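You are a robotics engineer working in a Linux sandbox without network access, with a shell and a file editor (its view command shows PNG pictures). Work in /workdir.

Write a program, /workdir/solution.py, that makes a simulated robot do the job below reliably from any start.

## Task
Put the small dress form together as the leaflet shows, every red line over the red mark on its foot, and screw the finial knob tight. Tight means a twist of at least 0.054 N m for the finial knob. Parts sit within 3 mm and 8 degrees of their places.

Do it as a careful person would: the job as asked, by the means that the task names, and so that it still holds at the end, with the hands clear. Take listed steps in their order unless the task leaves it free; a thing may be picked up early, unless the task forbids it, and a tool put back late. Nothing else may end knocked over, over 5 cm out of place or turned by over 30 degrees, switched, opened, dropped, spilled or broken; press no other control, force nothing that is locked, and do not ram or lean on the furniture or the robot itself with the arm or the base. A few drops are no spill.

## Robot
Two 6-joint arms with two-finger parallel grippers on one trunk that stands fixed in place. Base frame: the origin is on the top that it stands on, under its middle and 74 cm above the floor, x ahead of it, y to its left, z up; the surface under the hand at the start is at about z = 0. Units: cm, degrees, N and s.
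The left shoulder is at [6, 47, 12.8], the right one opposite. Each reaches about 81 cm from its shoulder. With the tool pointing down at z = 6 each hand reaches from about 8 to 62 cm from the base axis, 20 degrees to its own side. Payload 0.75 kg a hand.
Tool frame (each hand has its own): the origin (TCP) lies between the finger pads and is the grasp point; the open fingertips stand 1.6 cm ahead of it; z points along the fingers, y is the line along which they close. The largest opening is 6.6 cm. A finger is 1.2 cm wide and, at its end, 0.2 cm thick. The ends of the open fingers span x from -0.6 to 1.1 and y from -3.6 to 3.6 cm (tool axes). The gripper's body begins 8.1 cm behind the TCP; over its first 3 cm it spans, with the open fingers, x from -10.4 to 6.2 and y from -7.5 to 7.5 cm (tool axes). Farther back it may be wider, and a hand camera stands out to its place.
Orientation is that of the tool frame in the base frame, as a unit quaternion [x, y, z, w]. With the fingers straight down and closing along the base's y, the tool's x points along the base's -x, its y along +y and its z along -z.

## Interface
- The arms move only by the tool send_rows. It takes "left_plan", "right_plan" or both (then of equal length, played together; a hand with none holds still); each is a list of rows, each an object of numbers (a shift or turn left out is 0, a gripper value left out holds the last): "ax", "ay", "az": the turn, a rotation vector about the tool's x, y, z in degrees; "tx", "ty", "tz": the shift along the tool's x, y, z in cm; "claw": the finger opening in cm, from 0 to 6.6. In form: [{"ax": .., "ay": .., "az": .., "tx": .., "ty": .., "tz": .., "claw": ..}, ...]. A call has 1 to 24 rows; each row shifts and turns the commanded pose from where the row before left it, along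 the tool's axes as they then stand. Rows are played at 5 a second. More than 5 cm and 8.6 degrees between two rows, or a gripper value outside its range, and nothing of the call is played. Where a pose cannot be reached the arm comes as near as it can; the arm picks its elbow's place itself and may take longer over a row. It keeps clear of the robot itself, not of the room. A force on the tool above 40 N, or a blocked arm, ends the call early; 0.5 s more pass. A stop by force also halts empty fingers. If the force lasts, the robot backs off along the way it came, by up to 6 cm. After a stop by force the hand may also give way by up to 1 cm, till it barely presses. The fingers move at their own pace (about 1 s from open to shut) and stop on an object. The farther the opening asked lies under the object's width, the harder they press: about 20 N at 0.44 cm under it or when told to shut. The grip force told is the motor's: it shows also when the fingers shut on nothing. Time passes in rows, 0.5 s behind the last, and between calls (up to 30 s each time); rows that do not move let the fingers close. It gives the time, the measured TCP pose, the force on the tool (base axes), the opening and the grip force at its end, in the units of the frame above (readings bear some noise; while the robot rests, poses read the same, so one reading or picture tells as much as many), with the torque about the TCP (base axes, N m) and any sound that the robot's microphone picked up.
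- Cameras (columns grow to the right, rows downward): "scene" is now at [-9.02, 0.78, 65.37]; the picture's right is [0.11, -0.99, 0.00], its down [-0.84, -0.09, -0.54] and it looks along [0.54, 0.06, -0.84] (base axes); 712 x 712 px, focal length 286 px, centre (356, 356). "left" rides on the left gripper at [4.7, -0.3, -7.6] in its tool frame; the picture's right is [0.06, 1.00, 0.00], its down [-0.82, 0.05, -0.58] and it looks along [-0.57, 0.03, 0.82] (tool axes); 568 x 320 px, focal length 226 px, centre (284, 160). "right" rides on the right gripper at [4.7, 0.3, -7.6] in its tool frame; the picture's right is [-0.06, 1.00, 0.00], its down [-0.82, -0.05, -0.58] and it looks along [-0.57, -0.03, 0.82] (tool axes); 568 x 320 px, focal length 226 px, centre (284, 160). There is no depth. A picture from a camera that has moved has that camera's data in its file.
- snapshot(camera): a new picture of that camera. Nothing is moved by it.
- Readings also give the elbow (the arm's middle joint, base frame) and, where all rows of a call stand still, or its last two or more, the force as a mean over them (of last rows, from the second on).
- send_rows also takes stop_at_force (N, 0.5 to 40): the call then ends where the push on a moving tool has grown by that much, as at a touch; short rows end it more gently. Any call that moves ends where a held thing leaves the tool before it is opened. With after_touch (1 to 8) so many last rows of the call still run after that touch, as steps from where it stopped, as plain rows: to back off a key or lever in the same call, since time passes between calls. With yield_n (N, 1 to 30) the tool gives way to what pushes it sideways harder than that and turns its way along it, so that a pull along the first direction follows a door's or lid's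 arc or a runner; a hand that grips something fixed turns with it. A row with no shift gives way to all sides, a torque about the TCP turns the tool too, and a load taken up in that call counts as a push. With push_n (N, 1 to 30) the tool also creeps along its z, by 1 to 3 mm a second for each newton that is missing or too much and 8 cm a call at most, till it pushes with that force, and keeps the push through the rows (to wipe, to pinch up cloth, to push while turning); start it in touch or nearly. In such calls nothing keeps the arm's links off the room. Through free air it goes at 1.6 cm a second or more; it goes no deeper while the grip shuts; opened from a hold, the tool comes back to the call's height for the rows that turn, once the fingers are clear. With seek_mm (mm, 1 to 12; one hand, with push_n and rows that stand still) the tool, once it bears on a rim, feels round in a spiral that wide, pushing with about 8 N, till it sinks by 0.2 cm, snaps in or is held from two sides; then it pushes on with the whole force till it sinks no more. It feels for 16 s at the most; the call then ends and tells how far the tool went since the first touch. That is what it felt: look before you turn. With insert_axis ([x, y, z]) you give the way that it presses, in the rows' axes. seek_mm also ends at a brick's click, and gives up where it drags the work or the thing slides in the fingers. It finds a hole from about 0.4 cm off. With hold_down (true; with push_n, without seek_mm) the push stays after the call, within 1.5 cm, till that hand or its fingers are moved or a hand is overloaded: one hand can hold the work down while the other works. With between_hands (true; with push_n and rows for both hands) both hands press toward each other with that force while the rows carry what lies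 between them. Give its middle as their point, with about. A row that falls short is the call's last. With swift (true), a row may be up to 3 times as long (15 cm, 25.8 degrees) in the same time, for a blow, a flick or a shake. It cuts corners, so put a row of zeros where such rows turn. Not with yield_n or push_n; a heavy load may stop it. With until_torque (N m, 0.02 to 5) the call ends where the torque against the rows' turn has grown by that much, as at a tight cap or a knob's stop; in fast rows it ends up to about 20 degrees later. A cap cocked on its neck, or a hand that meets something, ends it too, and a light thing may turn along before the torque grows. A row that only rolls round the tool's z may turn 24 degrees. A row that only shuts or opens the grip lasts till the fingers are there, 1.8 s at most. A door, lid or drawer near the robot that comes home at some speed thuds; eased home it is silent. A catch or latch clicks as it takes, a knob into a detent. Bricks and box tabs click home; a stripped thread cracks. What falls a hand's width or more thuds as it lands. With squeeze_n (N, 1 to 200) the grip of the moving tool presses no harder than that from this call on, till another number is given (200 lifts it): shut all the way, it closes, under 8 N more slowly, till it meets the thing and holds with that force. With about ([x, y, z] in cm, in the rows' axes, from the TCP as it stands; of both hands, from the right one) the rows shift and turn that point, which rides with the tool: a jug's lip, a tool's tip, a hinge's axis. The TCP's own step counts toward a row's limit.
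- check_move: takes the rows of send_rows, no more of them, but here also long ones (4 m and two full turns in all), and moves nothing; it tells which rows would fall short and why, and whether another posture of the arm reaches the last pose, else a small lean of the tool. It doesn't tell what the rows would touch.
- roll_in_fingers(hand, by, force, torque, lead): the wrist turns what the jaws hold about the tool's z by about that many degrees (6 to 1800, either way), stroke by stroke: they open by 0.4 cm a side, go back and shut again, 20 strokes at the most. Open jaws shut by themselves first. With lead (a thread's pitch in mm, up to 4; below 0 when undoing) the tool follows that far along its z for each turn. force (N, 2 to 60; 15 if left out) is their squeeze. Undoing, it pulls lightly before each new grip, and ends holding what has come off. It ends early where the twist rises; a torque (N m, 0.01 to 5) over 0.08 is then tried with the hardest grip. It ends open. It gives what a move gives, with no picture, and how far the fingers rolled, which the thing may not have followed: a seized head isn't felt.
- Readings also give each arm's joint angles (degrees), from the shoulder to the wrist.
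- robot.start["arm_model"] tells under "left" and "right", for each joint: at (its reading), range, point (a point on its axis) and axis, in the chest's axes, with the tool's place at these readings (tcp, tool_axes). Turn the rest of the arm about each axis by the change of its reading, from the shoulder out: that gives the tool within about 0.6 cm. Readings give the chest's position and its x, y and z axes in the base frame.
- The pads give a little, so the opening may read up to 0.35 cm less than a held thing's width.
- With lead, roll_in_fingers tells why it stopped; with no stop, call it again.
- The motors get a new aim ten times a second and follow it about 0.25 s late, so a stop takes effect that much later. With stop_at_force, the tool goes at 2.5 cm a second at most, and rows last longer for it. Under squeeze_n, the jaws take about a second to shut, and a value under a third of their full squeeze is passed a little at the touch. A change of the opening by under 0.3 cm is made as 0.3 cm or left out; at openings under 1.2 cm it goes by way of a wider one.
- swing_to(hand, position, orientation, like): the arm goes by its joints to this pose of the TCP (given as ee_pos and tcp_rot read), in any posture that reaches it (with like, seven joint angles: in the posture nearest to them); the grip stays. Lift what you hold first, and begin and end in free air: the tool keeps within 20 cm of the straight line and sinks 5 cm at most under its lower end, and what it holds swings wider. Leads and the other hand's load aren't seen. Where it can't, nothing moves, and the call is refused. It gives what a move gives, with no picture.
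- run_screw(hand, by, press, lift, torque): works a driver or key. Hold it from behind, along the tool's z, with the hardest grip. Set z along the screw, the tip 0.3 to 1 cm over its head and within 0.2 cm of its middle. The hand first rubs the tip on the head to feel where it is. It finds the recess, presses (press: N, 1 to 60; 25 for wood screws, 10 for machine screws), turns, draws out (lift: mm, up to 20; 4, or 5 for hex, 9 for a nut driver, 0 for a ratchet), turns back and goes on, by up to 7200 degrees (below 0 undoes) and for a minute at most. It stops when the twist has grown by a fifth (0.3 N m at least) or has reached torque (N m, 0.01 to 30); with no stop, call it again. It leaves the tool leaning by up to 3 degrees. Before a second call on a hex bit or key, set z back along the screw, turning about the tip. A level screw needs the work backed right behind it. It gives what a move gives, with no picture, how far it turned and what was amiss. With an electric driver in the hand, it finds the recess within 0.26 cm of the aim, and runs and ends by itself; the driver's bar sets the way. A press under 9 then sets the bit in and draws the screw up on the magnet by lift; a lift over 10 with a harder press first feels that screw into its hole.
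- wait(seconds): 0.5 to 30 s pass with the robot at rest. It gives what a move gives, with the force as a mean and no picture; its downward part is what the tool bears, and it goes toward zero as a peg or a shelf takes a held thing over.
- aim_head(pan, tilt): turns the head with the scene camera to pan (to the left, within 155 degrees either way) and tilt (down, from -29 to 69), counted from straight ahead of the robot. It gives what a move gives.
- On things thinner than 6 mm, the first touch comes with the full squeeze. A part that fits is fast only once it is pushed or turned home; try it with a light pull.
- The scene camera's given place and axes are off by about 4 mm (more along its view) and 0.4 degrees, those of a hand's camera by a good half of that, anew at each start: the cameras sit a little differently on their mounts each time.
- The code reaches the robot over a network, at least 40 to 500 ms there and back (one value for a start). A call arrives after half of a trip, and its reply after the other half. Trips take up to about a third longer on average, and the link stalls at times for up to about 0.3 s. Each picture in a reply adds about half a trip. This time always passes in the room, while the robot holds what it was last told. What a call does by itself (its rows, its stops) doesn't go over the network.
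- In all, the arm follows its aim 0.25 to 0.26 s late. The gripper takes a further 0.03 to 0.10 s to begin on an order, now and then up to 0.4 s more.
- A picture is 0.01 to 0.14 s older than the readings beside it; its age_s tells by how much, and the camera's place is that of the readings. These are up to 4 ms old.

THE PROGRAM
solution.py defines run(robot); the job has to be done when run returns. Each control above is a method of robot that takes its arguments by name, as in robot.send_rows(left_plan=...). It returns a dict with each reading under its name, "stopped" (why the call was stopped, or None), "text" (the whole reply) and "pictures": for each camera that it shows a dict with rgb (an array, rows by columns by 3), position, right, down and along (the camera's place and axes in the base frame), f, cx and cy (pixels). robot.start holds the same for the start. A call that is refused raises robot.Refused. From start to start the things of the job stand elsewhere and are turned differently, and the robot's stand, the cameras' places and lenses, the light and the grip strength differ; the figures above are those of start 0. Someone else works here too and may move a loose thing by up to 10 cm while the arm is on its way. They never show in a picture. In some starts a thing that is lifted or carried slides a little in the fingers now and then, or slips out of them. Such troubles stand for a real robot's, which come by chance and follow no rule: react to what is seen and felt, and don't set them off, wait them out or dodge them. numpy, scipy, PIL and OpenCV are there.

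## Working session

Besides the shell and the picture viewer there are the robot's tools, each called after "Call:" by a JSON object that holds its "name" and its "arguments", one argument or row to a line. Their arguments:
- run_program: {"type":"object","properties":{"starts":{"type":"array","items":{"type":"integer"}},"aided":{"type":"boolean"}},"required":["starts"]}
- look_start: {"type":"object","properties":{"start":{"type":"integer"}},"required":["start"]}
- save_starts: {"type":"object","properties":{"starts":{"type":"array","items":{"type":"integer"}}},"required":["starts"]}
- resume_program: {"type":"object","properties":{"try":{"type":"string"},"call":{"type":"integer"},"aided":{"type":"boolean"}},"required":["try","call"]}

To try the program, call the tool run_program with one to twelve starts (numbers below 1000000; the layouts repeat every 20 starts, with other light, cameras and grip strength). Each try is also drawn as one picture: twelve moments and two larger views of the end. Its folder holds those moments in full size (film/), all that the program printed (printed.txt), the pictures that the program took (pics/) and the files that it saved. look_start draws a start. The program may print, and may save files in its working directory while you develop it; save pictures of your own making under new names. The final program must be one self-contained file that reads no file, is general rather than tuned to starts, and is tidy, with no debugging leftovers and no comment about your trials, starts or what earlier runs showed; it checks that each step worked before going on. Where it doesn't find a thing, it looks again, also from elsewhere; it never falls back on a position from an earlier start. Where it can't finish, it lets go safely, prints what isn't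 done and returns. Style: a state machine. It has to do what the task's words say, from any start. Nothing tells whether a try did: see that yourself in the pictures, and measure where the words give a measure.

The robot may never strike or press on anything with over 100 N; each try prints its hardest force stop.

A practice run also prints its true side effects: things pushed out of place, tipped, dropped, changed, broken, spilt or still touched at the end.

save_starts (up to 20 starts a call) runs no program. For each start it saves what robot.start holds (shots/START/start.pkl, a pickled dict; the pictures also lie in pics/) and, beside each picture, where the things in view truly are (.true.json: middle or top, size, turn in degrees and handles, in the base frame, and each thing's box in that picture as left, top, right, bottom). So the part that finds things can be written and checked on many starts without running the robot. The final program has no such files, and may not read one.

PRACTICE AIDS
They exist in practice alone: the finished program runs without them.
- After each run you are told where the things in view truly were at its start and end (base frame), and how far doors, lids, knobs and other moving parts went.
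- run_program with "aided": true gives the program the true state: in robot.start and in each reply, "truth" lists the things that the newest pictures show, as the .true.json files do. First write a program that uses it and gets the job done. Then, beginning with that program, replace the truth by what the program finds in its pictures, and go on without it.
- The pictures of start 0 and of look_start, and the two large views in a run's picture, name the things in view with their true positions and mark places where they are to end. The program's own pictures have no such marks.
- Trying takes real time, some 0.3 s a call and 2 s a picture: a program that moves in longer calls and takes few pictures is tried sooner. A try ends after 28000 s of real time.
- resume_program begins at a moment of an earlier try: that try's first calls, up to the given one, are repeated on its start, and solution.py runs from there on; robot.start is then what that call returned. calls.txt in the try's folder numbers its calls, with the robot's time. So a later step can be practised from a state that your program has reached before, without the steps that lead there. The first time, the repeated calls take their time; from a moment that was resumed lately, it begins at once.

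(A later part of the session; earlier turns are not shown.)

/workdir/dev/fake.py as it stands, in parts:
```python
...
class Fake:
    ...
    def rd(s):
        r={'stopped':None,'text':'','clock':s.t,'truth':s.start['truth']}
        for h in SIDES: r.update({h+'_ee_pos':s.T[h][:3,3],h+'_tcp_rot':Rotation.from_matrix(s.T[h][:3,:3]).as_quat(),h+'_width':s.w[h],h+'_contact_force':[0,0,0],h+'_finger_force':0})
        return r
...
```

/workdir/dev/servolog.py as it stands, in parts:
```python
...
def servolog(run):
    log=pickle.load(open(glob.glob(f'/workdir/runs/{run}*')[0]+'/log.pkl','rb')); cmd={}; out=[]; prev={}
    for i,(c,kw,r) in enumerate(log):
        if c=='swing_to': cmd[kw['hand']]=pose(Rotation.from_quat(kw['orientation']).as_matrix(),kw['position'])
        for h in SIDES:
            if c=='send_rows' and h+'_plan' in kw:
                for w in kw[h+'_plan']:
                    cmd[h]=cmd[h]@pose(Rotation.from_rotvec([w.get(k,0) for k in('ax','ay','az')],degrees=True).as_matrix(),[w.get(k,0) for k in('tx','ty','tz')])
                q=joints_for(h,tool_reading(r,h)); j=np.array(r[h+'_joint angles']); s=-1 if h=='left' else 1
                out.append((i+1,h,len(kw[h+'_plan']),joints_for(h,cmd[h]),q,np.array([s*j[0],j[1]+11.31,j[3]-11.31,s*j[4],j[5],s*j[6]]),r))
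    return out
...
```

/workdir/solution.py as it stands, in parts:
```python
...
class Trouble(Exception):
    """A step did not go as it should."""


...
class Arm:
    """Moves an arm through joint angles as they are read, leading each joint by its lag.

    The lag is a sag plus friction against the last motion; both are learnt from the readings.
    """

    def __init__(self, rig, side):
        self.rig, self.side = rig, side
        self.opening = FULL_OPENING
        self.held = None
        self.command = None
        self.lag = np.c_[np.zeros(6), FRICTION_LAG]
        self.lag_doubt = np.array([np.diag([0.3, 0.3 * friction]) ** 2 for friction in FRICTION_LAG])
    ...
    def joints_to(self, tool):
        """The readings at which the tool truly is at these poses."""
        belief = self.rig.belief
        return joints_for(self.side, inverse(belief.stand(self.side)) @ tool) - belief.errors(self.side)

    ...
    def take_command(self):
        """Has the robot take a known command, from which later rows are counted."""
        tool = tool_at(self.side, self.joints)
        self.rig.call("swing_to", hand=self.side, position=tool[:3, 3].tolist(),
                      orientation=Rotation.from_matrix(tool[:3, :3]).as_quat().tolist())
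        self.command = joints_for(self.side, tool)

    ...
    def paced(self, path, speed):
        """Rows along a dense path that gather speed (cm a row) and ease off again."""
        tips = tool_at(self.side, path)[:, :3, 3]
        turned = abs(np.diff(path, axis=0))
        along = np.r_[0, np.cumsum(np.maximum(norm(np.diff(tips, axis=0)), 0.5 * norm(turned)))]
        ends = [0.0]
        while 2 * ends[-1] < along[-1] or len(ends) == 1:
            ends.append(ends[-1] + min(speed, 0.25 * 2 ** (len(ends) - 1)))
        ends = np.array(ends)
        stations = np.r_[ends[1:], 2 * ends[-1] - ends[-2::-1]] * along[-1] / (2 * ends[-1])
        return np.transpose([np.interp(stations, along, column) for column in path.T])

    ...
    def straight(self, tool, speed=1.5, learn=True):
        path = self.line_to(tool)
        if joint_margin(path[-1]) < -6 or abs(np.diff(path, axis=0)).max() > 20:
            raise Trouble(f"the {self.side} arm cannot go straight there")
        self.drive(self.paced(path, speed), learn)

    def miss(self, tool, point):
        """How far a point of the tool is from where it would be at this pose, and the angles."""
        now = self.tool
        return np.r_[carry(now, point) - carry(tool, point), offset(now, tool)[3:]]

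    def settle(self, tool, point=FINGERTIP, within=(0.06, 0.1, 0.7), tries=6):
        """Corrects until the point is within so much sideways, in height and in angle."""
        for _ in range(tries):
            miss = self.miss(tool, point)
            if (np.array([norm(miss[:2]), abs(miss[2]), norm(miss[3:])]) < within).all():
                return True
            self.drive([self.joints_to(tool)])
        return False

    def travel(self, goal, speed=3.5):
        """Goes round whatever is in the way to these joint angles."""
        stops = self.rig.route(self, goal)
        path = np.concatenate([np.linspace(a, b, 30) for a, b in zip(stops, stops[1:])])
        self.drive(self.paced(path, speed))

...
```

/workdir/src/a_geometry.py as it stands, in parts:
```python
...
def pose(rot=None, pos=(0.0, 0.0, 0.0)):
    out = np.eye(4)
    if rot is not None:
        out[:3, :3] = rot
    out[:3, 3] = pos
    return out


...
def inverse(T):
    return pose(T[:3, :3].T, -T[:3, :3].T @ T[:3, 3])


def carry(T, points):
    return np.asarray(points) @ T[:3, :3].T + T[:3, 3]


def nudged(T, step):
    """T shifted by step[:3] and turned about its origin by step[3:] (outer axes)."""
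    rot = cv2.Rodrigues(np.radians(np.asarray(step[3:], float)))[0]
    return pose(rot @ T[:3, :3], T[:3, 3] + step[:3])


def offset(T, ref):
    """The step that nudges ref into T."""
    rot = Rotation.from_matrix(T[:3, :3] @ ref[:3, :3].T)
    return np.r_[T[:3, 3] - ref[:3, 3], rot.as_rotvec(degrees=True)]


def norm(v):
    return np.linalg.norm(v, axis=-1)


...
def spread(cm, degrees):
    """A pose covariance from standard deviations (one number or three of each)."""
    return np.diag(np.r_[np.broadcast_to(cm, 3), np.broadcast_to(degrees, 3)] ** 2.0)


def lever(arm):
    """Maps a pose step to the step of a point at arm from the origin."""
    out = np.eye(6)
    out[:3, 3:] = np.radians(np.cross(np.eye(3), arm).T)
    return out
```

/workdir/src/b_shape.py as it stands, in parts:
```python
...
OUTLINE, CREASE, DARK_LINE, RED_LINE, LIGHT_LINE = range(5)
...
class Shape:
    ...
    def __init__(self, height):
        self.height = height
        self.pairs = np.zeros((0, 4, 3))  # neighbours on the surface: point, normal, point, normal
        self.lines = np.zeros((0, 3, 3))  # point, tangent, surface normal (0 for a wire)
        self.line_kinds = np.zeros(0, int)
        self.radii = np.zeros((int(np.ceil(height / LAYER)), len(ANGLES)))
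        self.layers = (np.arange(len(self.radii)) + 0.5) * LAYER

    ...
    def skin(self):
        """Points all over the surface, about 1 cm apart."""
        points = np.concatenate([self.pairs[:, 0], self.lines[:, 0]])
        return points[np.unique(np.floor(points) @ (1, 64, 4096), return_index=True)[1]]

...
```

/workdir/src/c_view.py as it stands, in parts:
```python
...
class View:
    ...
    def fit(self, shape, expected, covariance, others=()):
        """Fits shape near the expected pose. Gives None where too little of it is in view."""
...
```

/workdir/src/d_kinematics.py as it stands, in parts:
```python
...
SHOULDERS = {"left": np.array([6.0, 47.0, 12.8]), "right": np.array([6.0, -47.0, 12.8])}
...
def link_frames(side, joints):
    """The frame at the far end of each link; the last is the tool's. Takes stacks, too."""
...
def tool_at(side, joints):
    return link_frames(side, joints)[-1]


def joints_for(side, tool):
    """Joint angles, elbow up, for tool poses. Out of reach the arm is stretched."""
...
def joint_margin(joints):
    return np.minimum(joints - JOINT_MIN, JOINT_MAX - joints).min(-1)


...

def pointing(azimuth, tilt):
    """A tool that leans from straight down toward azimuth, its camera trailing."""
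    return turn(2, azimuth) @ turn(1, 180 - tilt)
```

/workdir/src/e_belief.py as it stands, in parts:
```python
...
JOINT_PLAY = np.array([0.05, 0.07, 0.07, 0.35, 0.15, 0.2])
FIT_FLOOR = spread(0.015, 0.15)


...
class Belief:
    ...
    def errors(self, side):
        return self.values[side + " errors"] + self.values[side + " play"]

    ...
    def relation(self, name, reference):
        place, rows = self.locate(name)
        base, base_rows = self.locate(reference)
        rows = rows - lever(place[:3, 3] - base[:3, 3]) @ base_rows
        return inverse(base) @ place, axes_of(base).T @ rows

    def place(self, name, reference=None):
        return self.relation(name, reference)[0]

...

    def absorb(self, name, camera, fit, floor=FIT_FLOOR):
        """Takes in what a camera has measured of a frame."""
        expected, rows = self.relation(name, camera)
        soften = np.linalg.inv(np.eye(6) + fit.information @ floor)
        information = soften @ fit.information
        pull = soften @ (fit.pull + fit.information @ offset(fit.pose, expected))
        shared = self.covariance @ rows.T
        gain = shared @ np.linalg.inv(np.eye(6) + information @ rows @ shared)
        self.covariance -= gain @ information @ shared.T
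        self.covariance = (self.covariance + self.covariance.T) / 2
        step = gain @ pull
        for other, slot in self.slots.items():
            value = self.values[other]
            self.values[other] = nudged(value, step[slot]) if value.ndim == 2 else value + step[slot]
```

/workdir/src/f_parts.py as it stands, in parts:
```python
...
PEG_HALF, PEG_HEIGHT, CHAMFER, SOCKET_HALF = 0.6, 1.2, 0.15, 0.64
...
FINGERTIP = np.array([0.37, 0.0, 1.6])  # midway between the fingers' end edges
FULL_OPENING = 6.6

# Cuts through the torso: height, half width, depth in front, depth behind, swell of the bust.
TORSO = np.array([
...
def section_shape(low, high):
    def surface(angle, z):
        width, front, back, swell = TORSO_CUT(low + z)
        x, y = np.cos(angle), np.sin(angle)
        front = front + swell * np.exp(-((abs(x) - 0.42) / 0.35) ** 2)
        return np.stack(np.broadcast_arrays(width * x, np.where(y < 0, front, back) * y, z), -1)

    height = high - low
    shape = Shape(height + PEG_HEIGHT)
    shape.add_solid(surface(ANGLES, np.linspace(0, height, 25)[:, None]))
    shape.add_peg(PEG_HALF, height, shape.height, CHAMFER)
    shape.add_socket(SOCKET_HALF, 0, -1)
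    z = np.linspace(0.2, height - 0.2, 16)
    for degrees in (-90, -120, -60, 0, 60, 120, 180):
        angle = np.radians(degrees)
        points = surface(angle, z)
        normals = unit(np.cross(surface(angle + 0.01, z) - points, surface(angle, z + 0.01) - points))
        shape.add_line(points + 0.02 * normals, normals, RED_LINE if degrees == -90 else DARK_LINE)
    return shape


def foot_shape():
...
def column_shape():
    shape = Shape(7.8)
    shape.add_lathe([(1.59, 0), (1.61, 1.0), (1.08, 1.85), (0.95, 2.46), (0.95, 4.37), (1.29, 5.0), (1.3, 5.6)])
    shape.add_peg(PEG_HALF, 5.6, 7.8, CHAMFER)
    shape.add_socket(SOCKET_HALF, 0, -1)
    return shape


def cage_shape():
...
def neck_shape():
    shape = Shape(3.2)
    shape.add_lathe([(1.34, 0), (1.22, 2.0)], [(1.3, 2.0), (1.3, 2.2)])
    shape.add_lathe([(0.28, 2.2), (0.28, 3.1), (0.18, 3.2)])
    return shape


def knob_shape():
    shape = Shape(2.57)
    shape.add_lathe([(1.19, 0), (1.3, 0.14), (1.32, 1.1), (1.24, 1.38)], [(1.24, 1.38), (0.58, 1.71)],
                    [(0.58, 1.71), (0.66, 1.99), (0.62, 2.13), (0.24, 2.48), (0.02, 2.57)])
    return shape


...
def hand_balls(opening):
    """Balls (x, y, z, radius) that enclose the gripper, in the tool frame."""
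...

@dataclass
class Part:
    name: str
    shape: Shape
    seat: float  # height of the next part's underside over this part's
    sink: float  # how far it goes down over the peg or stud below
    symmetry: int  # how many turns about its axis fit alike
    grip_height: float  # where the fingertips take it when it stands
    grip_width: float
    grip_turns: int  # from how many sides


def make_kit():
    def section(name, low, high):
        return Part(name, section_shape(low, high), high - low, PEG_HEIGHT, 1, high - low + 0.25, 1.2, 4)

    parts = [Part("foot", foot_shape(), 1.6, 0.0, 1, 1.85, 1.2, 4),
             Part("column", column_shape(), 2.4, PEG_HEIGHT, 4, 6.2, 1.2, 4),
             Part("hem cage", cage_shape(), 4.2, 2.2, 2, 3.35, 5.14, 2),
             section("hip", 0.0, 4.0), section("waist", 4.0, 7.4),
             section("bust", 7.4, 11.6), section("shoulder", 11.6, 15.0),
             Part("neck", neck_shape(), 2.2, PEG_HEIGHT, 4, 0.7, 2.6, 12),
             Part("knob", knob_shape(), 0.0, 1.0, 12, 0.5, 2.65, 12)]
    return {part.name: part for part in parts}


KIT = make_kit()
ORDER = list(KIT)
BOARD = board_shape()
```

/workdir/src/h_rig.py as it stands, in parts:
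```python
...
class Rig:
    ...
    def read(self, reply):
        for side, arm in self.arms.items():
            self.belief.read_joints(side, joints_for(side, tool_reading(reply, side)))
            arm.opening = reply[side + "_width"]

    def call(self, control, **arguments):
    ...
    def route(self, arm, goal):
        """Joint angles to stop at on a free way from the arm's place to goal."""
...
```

```bash
cd /workdir; python - <<'P'
s=open('src/e_belief.py').read()
s=s.replace("FIT_FLOOR = spread(0.015, 0.15)\n","")
old=s[s.index("    def absorb("):]
new='''    def absorb(self, name, camera, fit, floor):
        """Takes in what a camera has measured of a frame, but no finer than floor."""
        soften = np.linalg.inv(np.eye(6) + fit.information @ floor)
        self.update(name, camera, fit.pose, soften @ fit.information, soften @ fit.pull)

    def insist(self, name, reference, place, covariance):
        """Takes in that a frame is at about this pose, as contact demands."""
        self.update(name, reference, place, np.linalg.inv(covariance), np.zeros(6))

    def update(self, name, reference, place, information, pull):
        expected, rows = self.relation(name, reference)
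        shared = self.covariance @ rows.T
        gain = shared @ np.linalg.inv(np.eye(6) + information @ rows @ shared)
        self.covariance -= gain @ information @ shared.T
        self.covariance = (self.covariance + self.covariance.T) / 2
        step = gain @ (pull + information @ offset(place, expected))
        for other, slot in self.slots.items():
            value = self.values[other]
            self.values[other] = nudged(value, step[slot]) if value.ndim == 2 else value + step[slot]
'''
s=s.replace(old,new); open('src/e_belief.py','w').write(s)

s=open('src/d_kinematics.py').read()
s=s.replace('''def pointing(''','''def leverage(side, joints):
    """The levers (cm) by which the arm's own weight and a load in the hand turn each joint."""
    frames = link_frames(side, joints + np.r_[np.zeros((1, 6)), np.eye(6)])
    elbow, wrist, tool = (frames[k][:, 2, 3] for k in (1, 2, 5))
    heights = np.array([0.31 * elbow + 0.52 * wrist + 0.17 * tool, tool])
    return np.degrees(heights[:, :1] - heights[:, 1:])


def pointing(''')
open('src/d_kinematics.py','w').write(s)

s=open('src/f_parts.py').read()
old=s[s.index("@dataclass\nclass Part"):s.index("KIT = make_kit()")]
new='''@dataclass
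class Pinch:
    """A place on a part's axis where the fingers can take it."""
    height: float
    width: float
    depth: float  # how far the fingertips go past it when they come along the axis
    sides: int  # from how many sides; ROUND for any
    most_tilt: float  # from the axis
    cost: float = 0.0


@dataclass
class Part:
    name: str
    shape: Shape
    seat: float  # height of the next part's underside over this part's
    sink: float  # how far it goes down over the peg or stud below
    symmetry: int  # how many turns about its axis fit alike
    pinches: list
    mouth: float = 0.0  # height of its socket's mouth

    @cached_property
    def radius(self):
        return float(norm(self.shape.skin[:, :2]).max())


def make_kit():
    def peg(base):
        return Pinch(base + PEG_HEIGHT / 2, 2 * PEG_HALF, 0.35, 4, 60)

    def section(name, low, high):
        return Part(name, section_shape(low, high), high - low, PEG_HEIGHT, 1, [peg(high - low)])

    parts = [Part("foot", foot_shape(), 1.6, 0.0, 1, [peg(1.6)]),
             Part("column", column_shape(), 2.4, PEG_HEIGHT, 4,
                  [Pinch(6.6, 2 * PEG_HALF, 0.55, 4, 60), Pinch(3.4, 1.9, 0.8, ROUND, 135, cost=2)]),
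             Part("hem cage", cage_shape(), 4.2, 2.2, 2, [Pinch(3.7, 5.16, 0.45, 2, 45)], mouth=3.2),
             section("hip", 0.0, 4.0), section("waist", 4.0, 7.4),
             section("bust", 7.4, 11.6), section("shoulder", 11.6, 15.0),
             Part("neck", neck_shape(), 2.2, PEG_HEIGHT, 4, [Pinch(1.3, 2.55, 0.8, ROUND, 180)]),
             Part("knob", knob_shape(), 0.0, 1.0, ROUND, [Pinch(1.0, 2.64, 0.7, ROUND, 180)])]
    return {part.name: part for part in parts}


'''
s=s.replace(old,new).replace("FULL_OPENING = 6.6\n","FULL_OPENING = 6.6\nROUND = 24\n")
s=s.replace("RED_LINE if degrees == -90 else DARK_LINE)\n","RED_LINE if degrees == -90 else DARK_LINE)\n        if degrees == -90:\n            shape.red = points, normals\n")
open('src/f_parts.py','w').write(s)
s=open('src/b_shape.py').read()
s=s.replace("        self.line_kinds = np.zeros(0, int)\n","        self.line_kinds = np.zeros(0, int)\n        self.red = None  # points and normals along the red mark, if it has one\n")
open('src/b_shape.py','w').write(s)
P
cat > src/g_arm.py <<'P'
# ----------------------------------------------------------------------------
# Driving one arm
# ----------------------------------------------------------------------------

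# Degrees by which a joint trails its command: friction, and sag for each cm of lever.
FRICTION = np.array([0.15, 0.05, 0.3, 0.08, 0.17, 0.1])
FRICTION_BY_LEVER = np.array([0, 0.017, 0, 0, 0, 0])
SAG_BY_LEVER = np.array([0, 0.031, 0.009, 0.14, 0.02, 0])
FOOT_SAG_BY_LEVER = 0.024
LEAST_STEP = np.array([0.03, 0.03, 0.04, 0.08, 0.07, 0.15])
ROWS_PER_CALL = 24


class Trouble(Exception):
    """A step did not go as it should."""


def tool_reading(reply, side):
    return pose(Rotation.from_quat(reply[side + "_tcp_rot"]).as_matrix(), reply[side + "_ee_pos"])


def row_between(before, after):
    step = inverse(before) @ after
    values = np.r_[step[:3, 3], Rotation.from_matrix(step[:3, :3]).as_rotvec(degrees=True)]
    return dict(zip(("tx", "ty", "tz", "ax", "ay", "az"), map(float, values)))


class Arm:
    """Moves an arm through joint angles as they are read, leading each joint by its lag.

    The lag is a sag plus friction against the last motion; both are refined from the readings.
    """

    def __init__(self, rig, side):
        self.rig, self.side = rig, side
        self.opening = FULL_OPENING
        self.held = None
        self.bearing_foot = False
        self.command = None
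        self.lag = np.zeros((6, 2))
        self.lag_doubt = np.tile(np.diag([0.2, 0.04]) ** 2, (6, 1, 1))

    @property
    def joints(self):
        return self.rig.belief.joints[self.side]

    @property
    def tool(self):
        return self.rig.belief.place(self.side)

    @property
    def load(self):
        """Points of what the hand holds, in the tool frame."""
        if self.held is None:
            return np.zeros((0, 3))
        return carry(self.rig.belief.values[self.held], KIT[self.held].shape.skin)

    def joints_to(self, tool):
        """The readings at which the tool truly is at these poses."""
        belief = self.rig.belief
        return joints_for(self.side, inverse(belief.stand(self.side)) @ tool) - belief.errors(self.side)

    def frames(self, joints):
        belief = self.rig.belief
        stand = belief.stand(self.side)
        return [stand @ frame for frame in link_frames(self.side, joints + belief.errors(self.side))]

    def balls(self, joints, opening=None):
        """Middles and radii of balls round the arm, the hand and its load."""
        frames = self.frames(joints)
        hand, load = hand_balls(self.opening if opening is None else opening), self.load
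        hand = np.r_[hand, np.c_[load, np.full(len(load), 0.05)]]
        tool, elbow, wrist = frames[-1], frames[1][..., None, :3, 3], frames[2][..., None, :3, 3]
        middles = hand[:, :3] @ np.swapaxes(tool[..., :3, :3], -1, -2) + tool[..., None, :3, 3]
        t = np.linspace(0, 1, 7)[:, None]
        limbs = [elbow + t * (wrist - elbow), elbow + t[1:4] * (SHOULDERS[self.side] - elbow)]
        return np.concatenate([*limbs, middles], -2), np.r_[[4.2] * 10, hand[:, 3]]

    def lowest(self, joints):
        middles, radii = self.balls(joints)
        return (middles[..., 2] - radii).min(-1)

    def take_command(self):
        """Has the robot take a known command, from which later rows are counted."""
        command = self.joints + self.lead(self.joints, 0)
        tool = tool_at(self.side, command)
        self.rig.call("swing_to", hand=self.side, position=tool[:3, 3].tolist(),
                      orientation=Rotation.from_matrix(tool[:3, :3]).as_quat().tolist())
        self.command = command

    def send(self, rows, **options):
        reply = self.rig.call("send_rows", **{self.side + "_plan": rows}, **options)
        if reply["stopped"]:
            self.command = None
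            raise Trouble(f"the {self.side} arm was {reply['stopped']}")

    def lead(self, joints, way):
        own, load = leverage(self.side, joints)
        sag = SAG_BY_LEVER * own + FOOT_SAG_BY_LEVER * load * self.bearing_foot
        friction = FRICTION + FRICTION_BY_LEVER * abs(own)
        return self.lag[:, 0] - sag + way * (friction + self.lag[:, 1])

    def drive(self, path, learn=True):
        """Plays a row for each of these joint angles. Nothing is learnt from moves in touch."""
        if self.command is None:
            self.take_command()
        before, way = self.joints, np.zeros(6)
        last, commands = before, []
        for joints in path:
            moves = abs(joints - last) > LEAST_STEP
            way, last = np.where(moves, np.sign(joints - last), way), np.where(moves, joints, last)
            commands.append(joints + self.lead(joints, way))
        poses = [tool_at(self.side, self.command)]
        for command in commands:
            step = offset(tool_at(self.side, command), poses[-1])
            parts = int(max(norm(step[:3]) / 4.8, norm(step[3:]) / 8.4)) + 1
            poses += [nudged(poses[-1], step * k / parts) for k in range(1, parts + 1)]
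        rows = list(map(row_between, poses, poses[1:]))
        for k in range(0, len(rows), ROWS_PER_CALL):
            self.send(rows[k:k + ROWS_PER_CALL])
        self.command = commands[-1]
        if learn:
            self.learn_lag(path[-1] - self.joints, way, abs(path[-1] - before).sum())

    def learn_lag(self, shortfall, way, travel):
        self.lag[:, 0] *= np.exp(-travel / 150)
        self.lag_doubt[:, 0, 0] += (0.04 + 0.002 * min(travel, 60)) ** 2
        for k in np.flatnonzero(way):
            row = np.array([1, way[k]])
            shared = self.lag_doubt[k] @ row
            gain = shared / (row @ shared + 0.08 ** 2)
            self.lag[k] += gain * np.clip(shortfall[k], -0.6, 0.6)
            self.lag_doubt[k] -= np.outer(gain, shared)

    def paced(self, path, speed):
        """Rows along a dense path that gather speed (cm a row) and ease off again."""
        tips = tool_at(self.side, path)[:, :3, 3]
        turned = abs(np.diff(path, axis=0))
        along = np.r_[0, np.cumsum(np.maximum(norm(np.diff(tips, axis=0)), 0.5 * norm(turned)))]
        ends = [0.0]
        while 2 * ends[-1] < along[-1] or len(ends) == 1:
            ends.append(ends[-1] + min(speed, 0.25 * 2 ** (len(ends) - 1)))
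        ends = np.array(ends)
        stations = np.r_[ends[1:], 2 * ends[-1] - ends[-2::-1]] * along[-1] / (2 * ends[-1])
        return np.transpose([np.interp(stations, along, column) for column in path.T])

    def straight(self, tool, speed=1.5, learn=True):
        start = self.tool
        step = offset(tool, start)
        path = self.joints_to(np.array([nudged(start, step * t) for t in np.linspace(0, 1, 12)]))
        if joint_margin(path[-1]) < -6 or abs(np.diff(path, axis=0)).max() > 20:
            raise Trouble(f"the {self.side} arm cannot go straight there")
        self.drive(self.paced(path, speed), learn)

    def miss(self, tool, point=FINGERTIP):
        """How far a point of the tool is from where it would be at this pose, and the angles."""
        now = self.tool
        return np.r_[carry(now, point) - carry(tool, point), offset(now, tool)[3:]]

    def settle(self, tool, within, point=FINGERTIP, tries=6):
        """Corrects until the point is within so much sideways, in height and in angle."""
        for attempt in range(tries):
            miss = self.miss(tool, point)
            if (np.array([norm(miss[:2]), abs(miss[2]), norm(miss[3:])]) < within).all():
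                return
            if attempt > 1 and norm(miss[:3]) > 0.6:
                raise Trouble(f"the {self.side} hand is held back")
            self.drive([self.joints_to(tool)])

    def travel(self, goal, speed=3.5):
        """Goes round whatever is in the way to these joint angles."""
        stops = self.rig.route(self, goal)
        path = np.concatenate([np.linspace(a, b, 30) for a, b in zip(stops, stops[1:])])
        self.drive(self.paced(path, speed))

    def claw(self, opening):
        self.send([{"claw": float(min(opening, FULL_OPENING))}, {}])
P
grep -n "swing_to" runs/009_start0/calls.txt | head -2; python - <<'P'
import pickle
log=pickle.load(open('/workdir/runs/008_start0/log.pkl','rb'))
print(log[0][2]['text'][:600]); last=None
for i,(c,kw,r) in enumerate(log):
    for t in r.get('truth',[]) or []:
        if 'bust' in t['name'] and t!=last: print(i+1,c,t); last=t
P
```

```text
1:1 1.3 s swing_to
4:4 2.4 s swing_to
clock: 1.3
left_ee_pos: [32.6, 13.34, 21.97]
left_tcp_rot: [0.003, 1.0, 0.009, -0.007]
left_contact_force: [1.0, 0.4, 2.4]
left_wrist_torque: [0.08, -0.01, 0.01]
left_width: 6.6
left_finger_force: 0.1
left_joint angles: [51.7, 14.8, 0.0, 72.0, 0.0, 94.5, 51.3]
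left_elbow: [14.3, 36.51, 40.28]
right_ee_pos: [32.13, -14.55, 22.13]
right_tcp_rot: [-0.003, 1.0, -0.005, -0.004]
right_contact_force: [0.7, 1.9, 0.9]
right_wrist_torque: [-0.07, 0.09, 0.01]
right_width: 6.6
right_finger_force: 0.1
right_joint angles: [51.2, 11.7, 0.0, 76.1, 0.0, 92.9, 50.8]
right_elbow: [13.49, -37.71, 40.98]
chest pos
1 swing_to {'name': 'bust section', 'centre': [46.0, 18.3, 3.6], 'size': [7.3, 5.4, 5.4], 'yaw': -106.0, 'tilt': 0, 'foot_top_z': [0.9, 6.3]}
```

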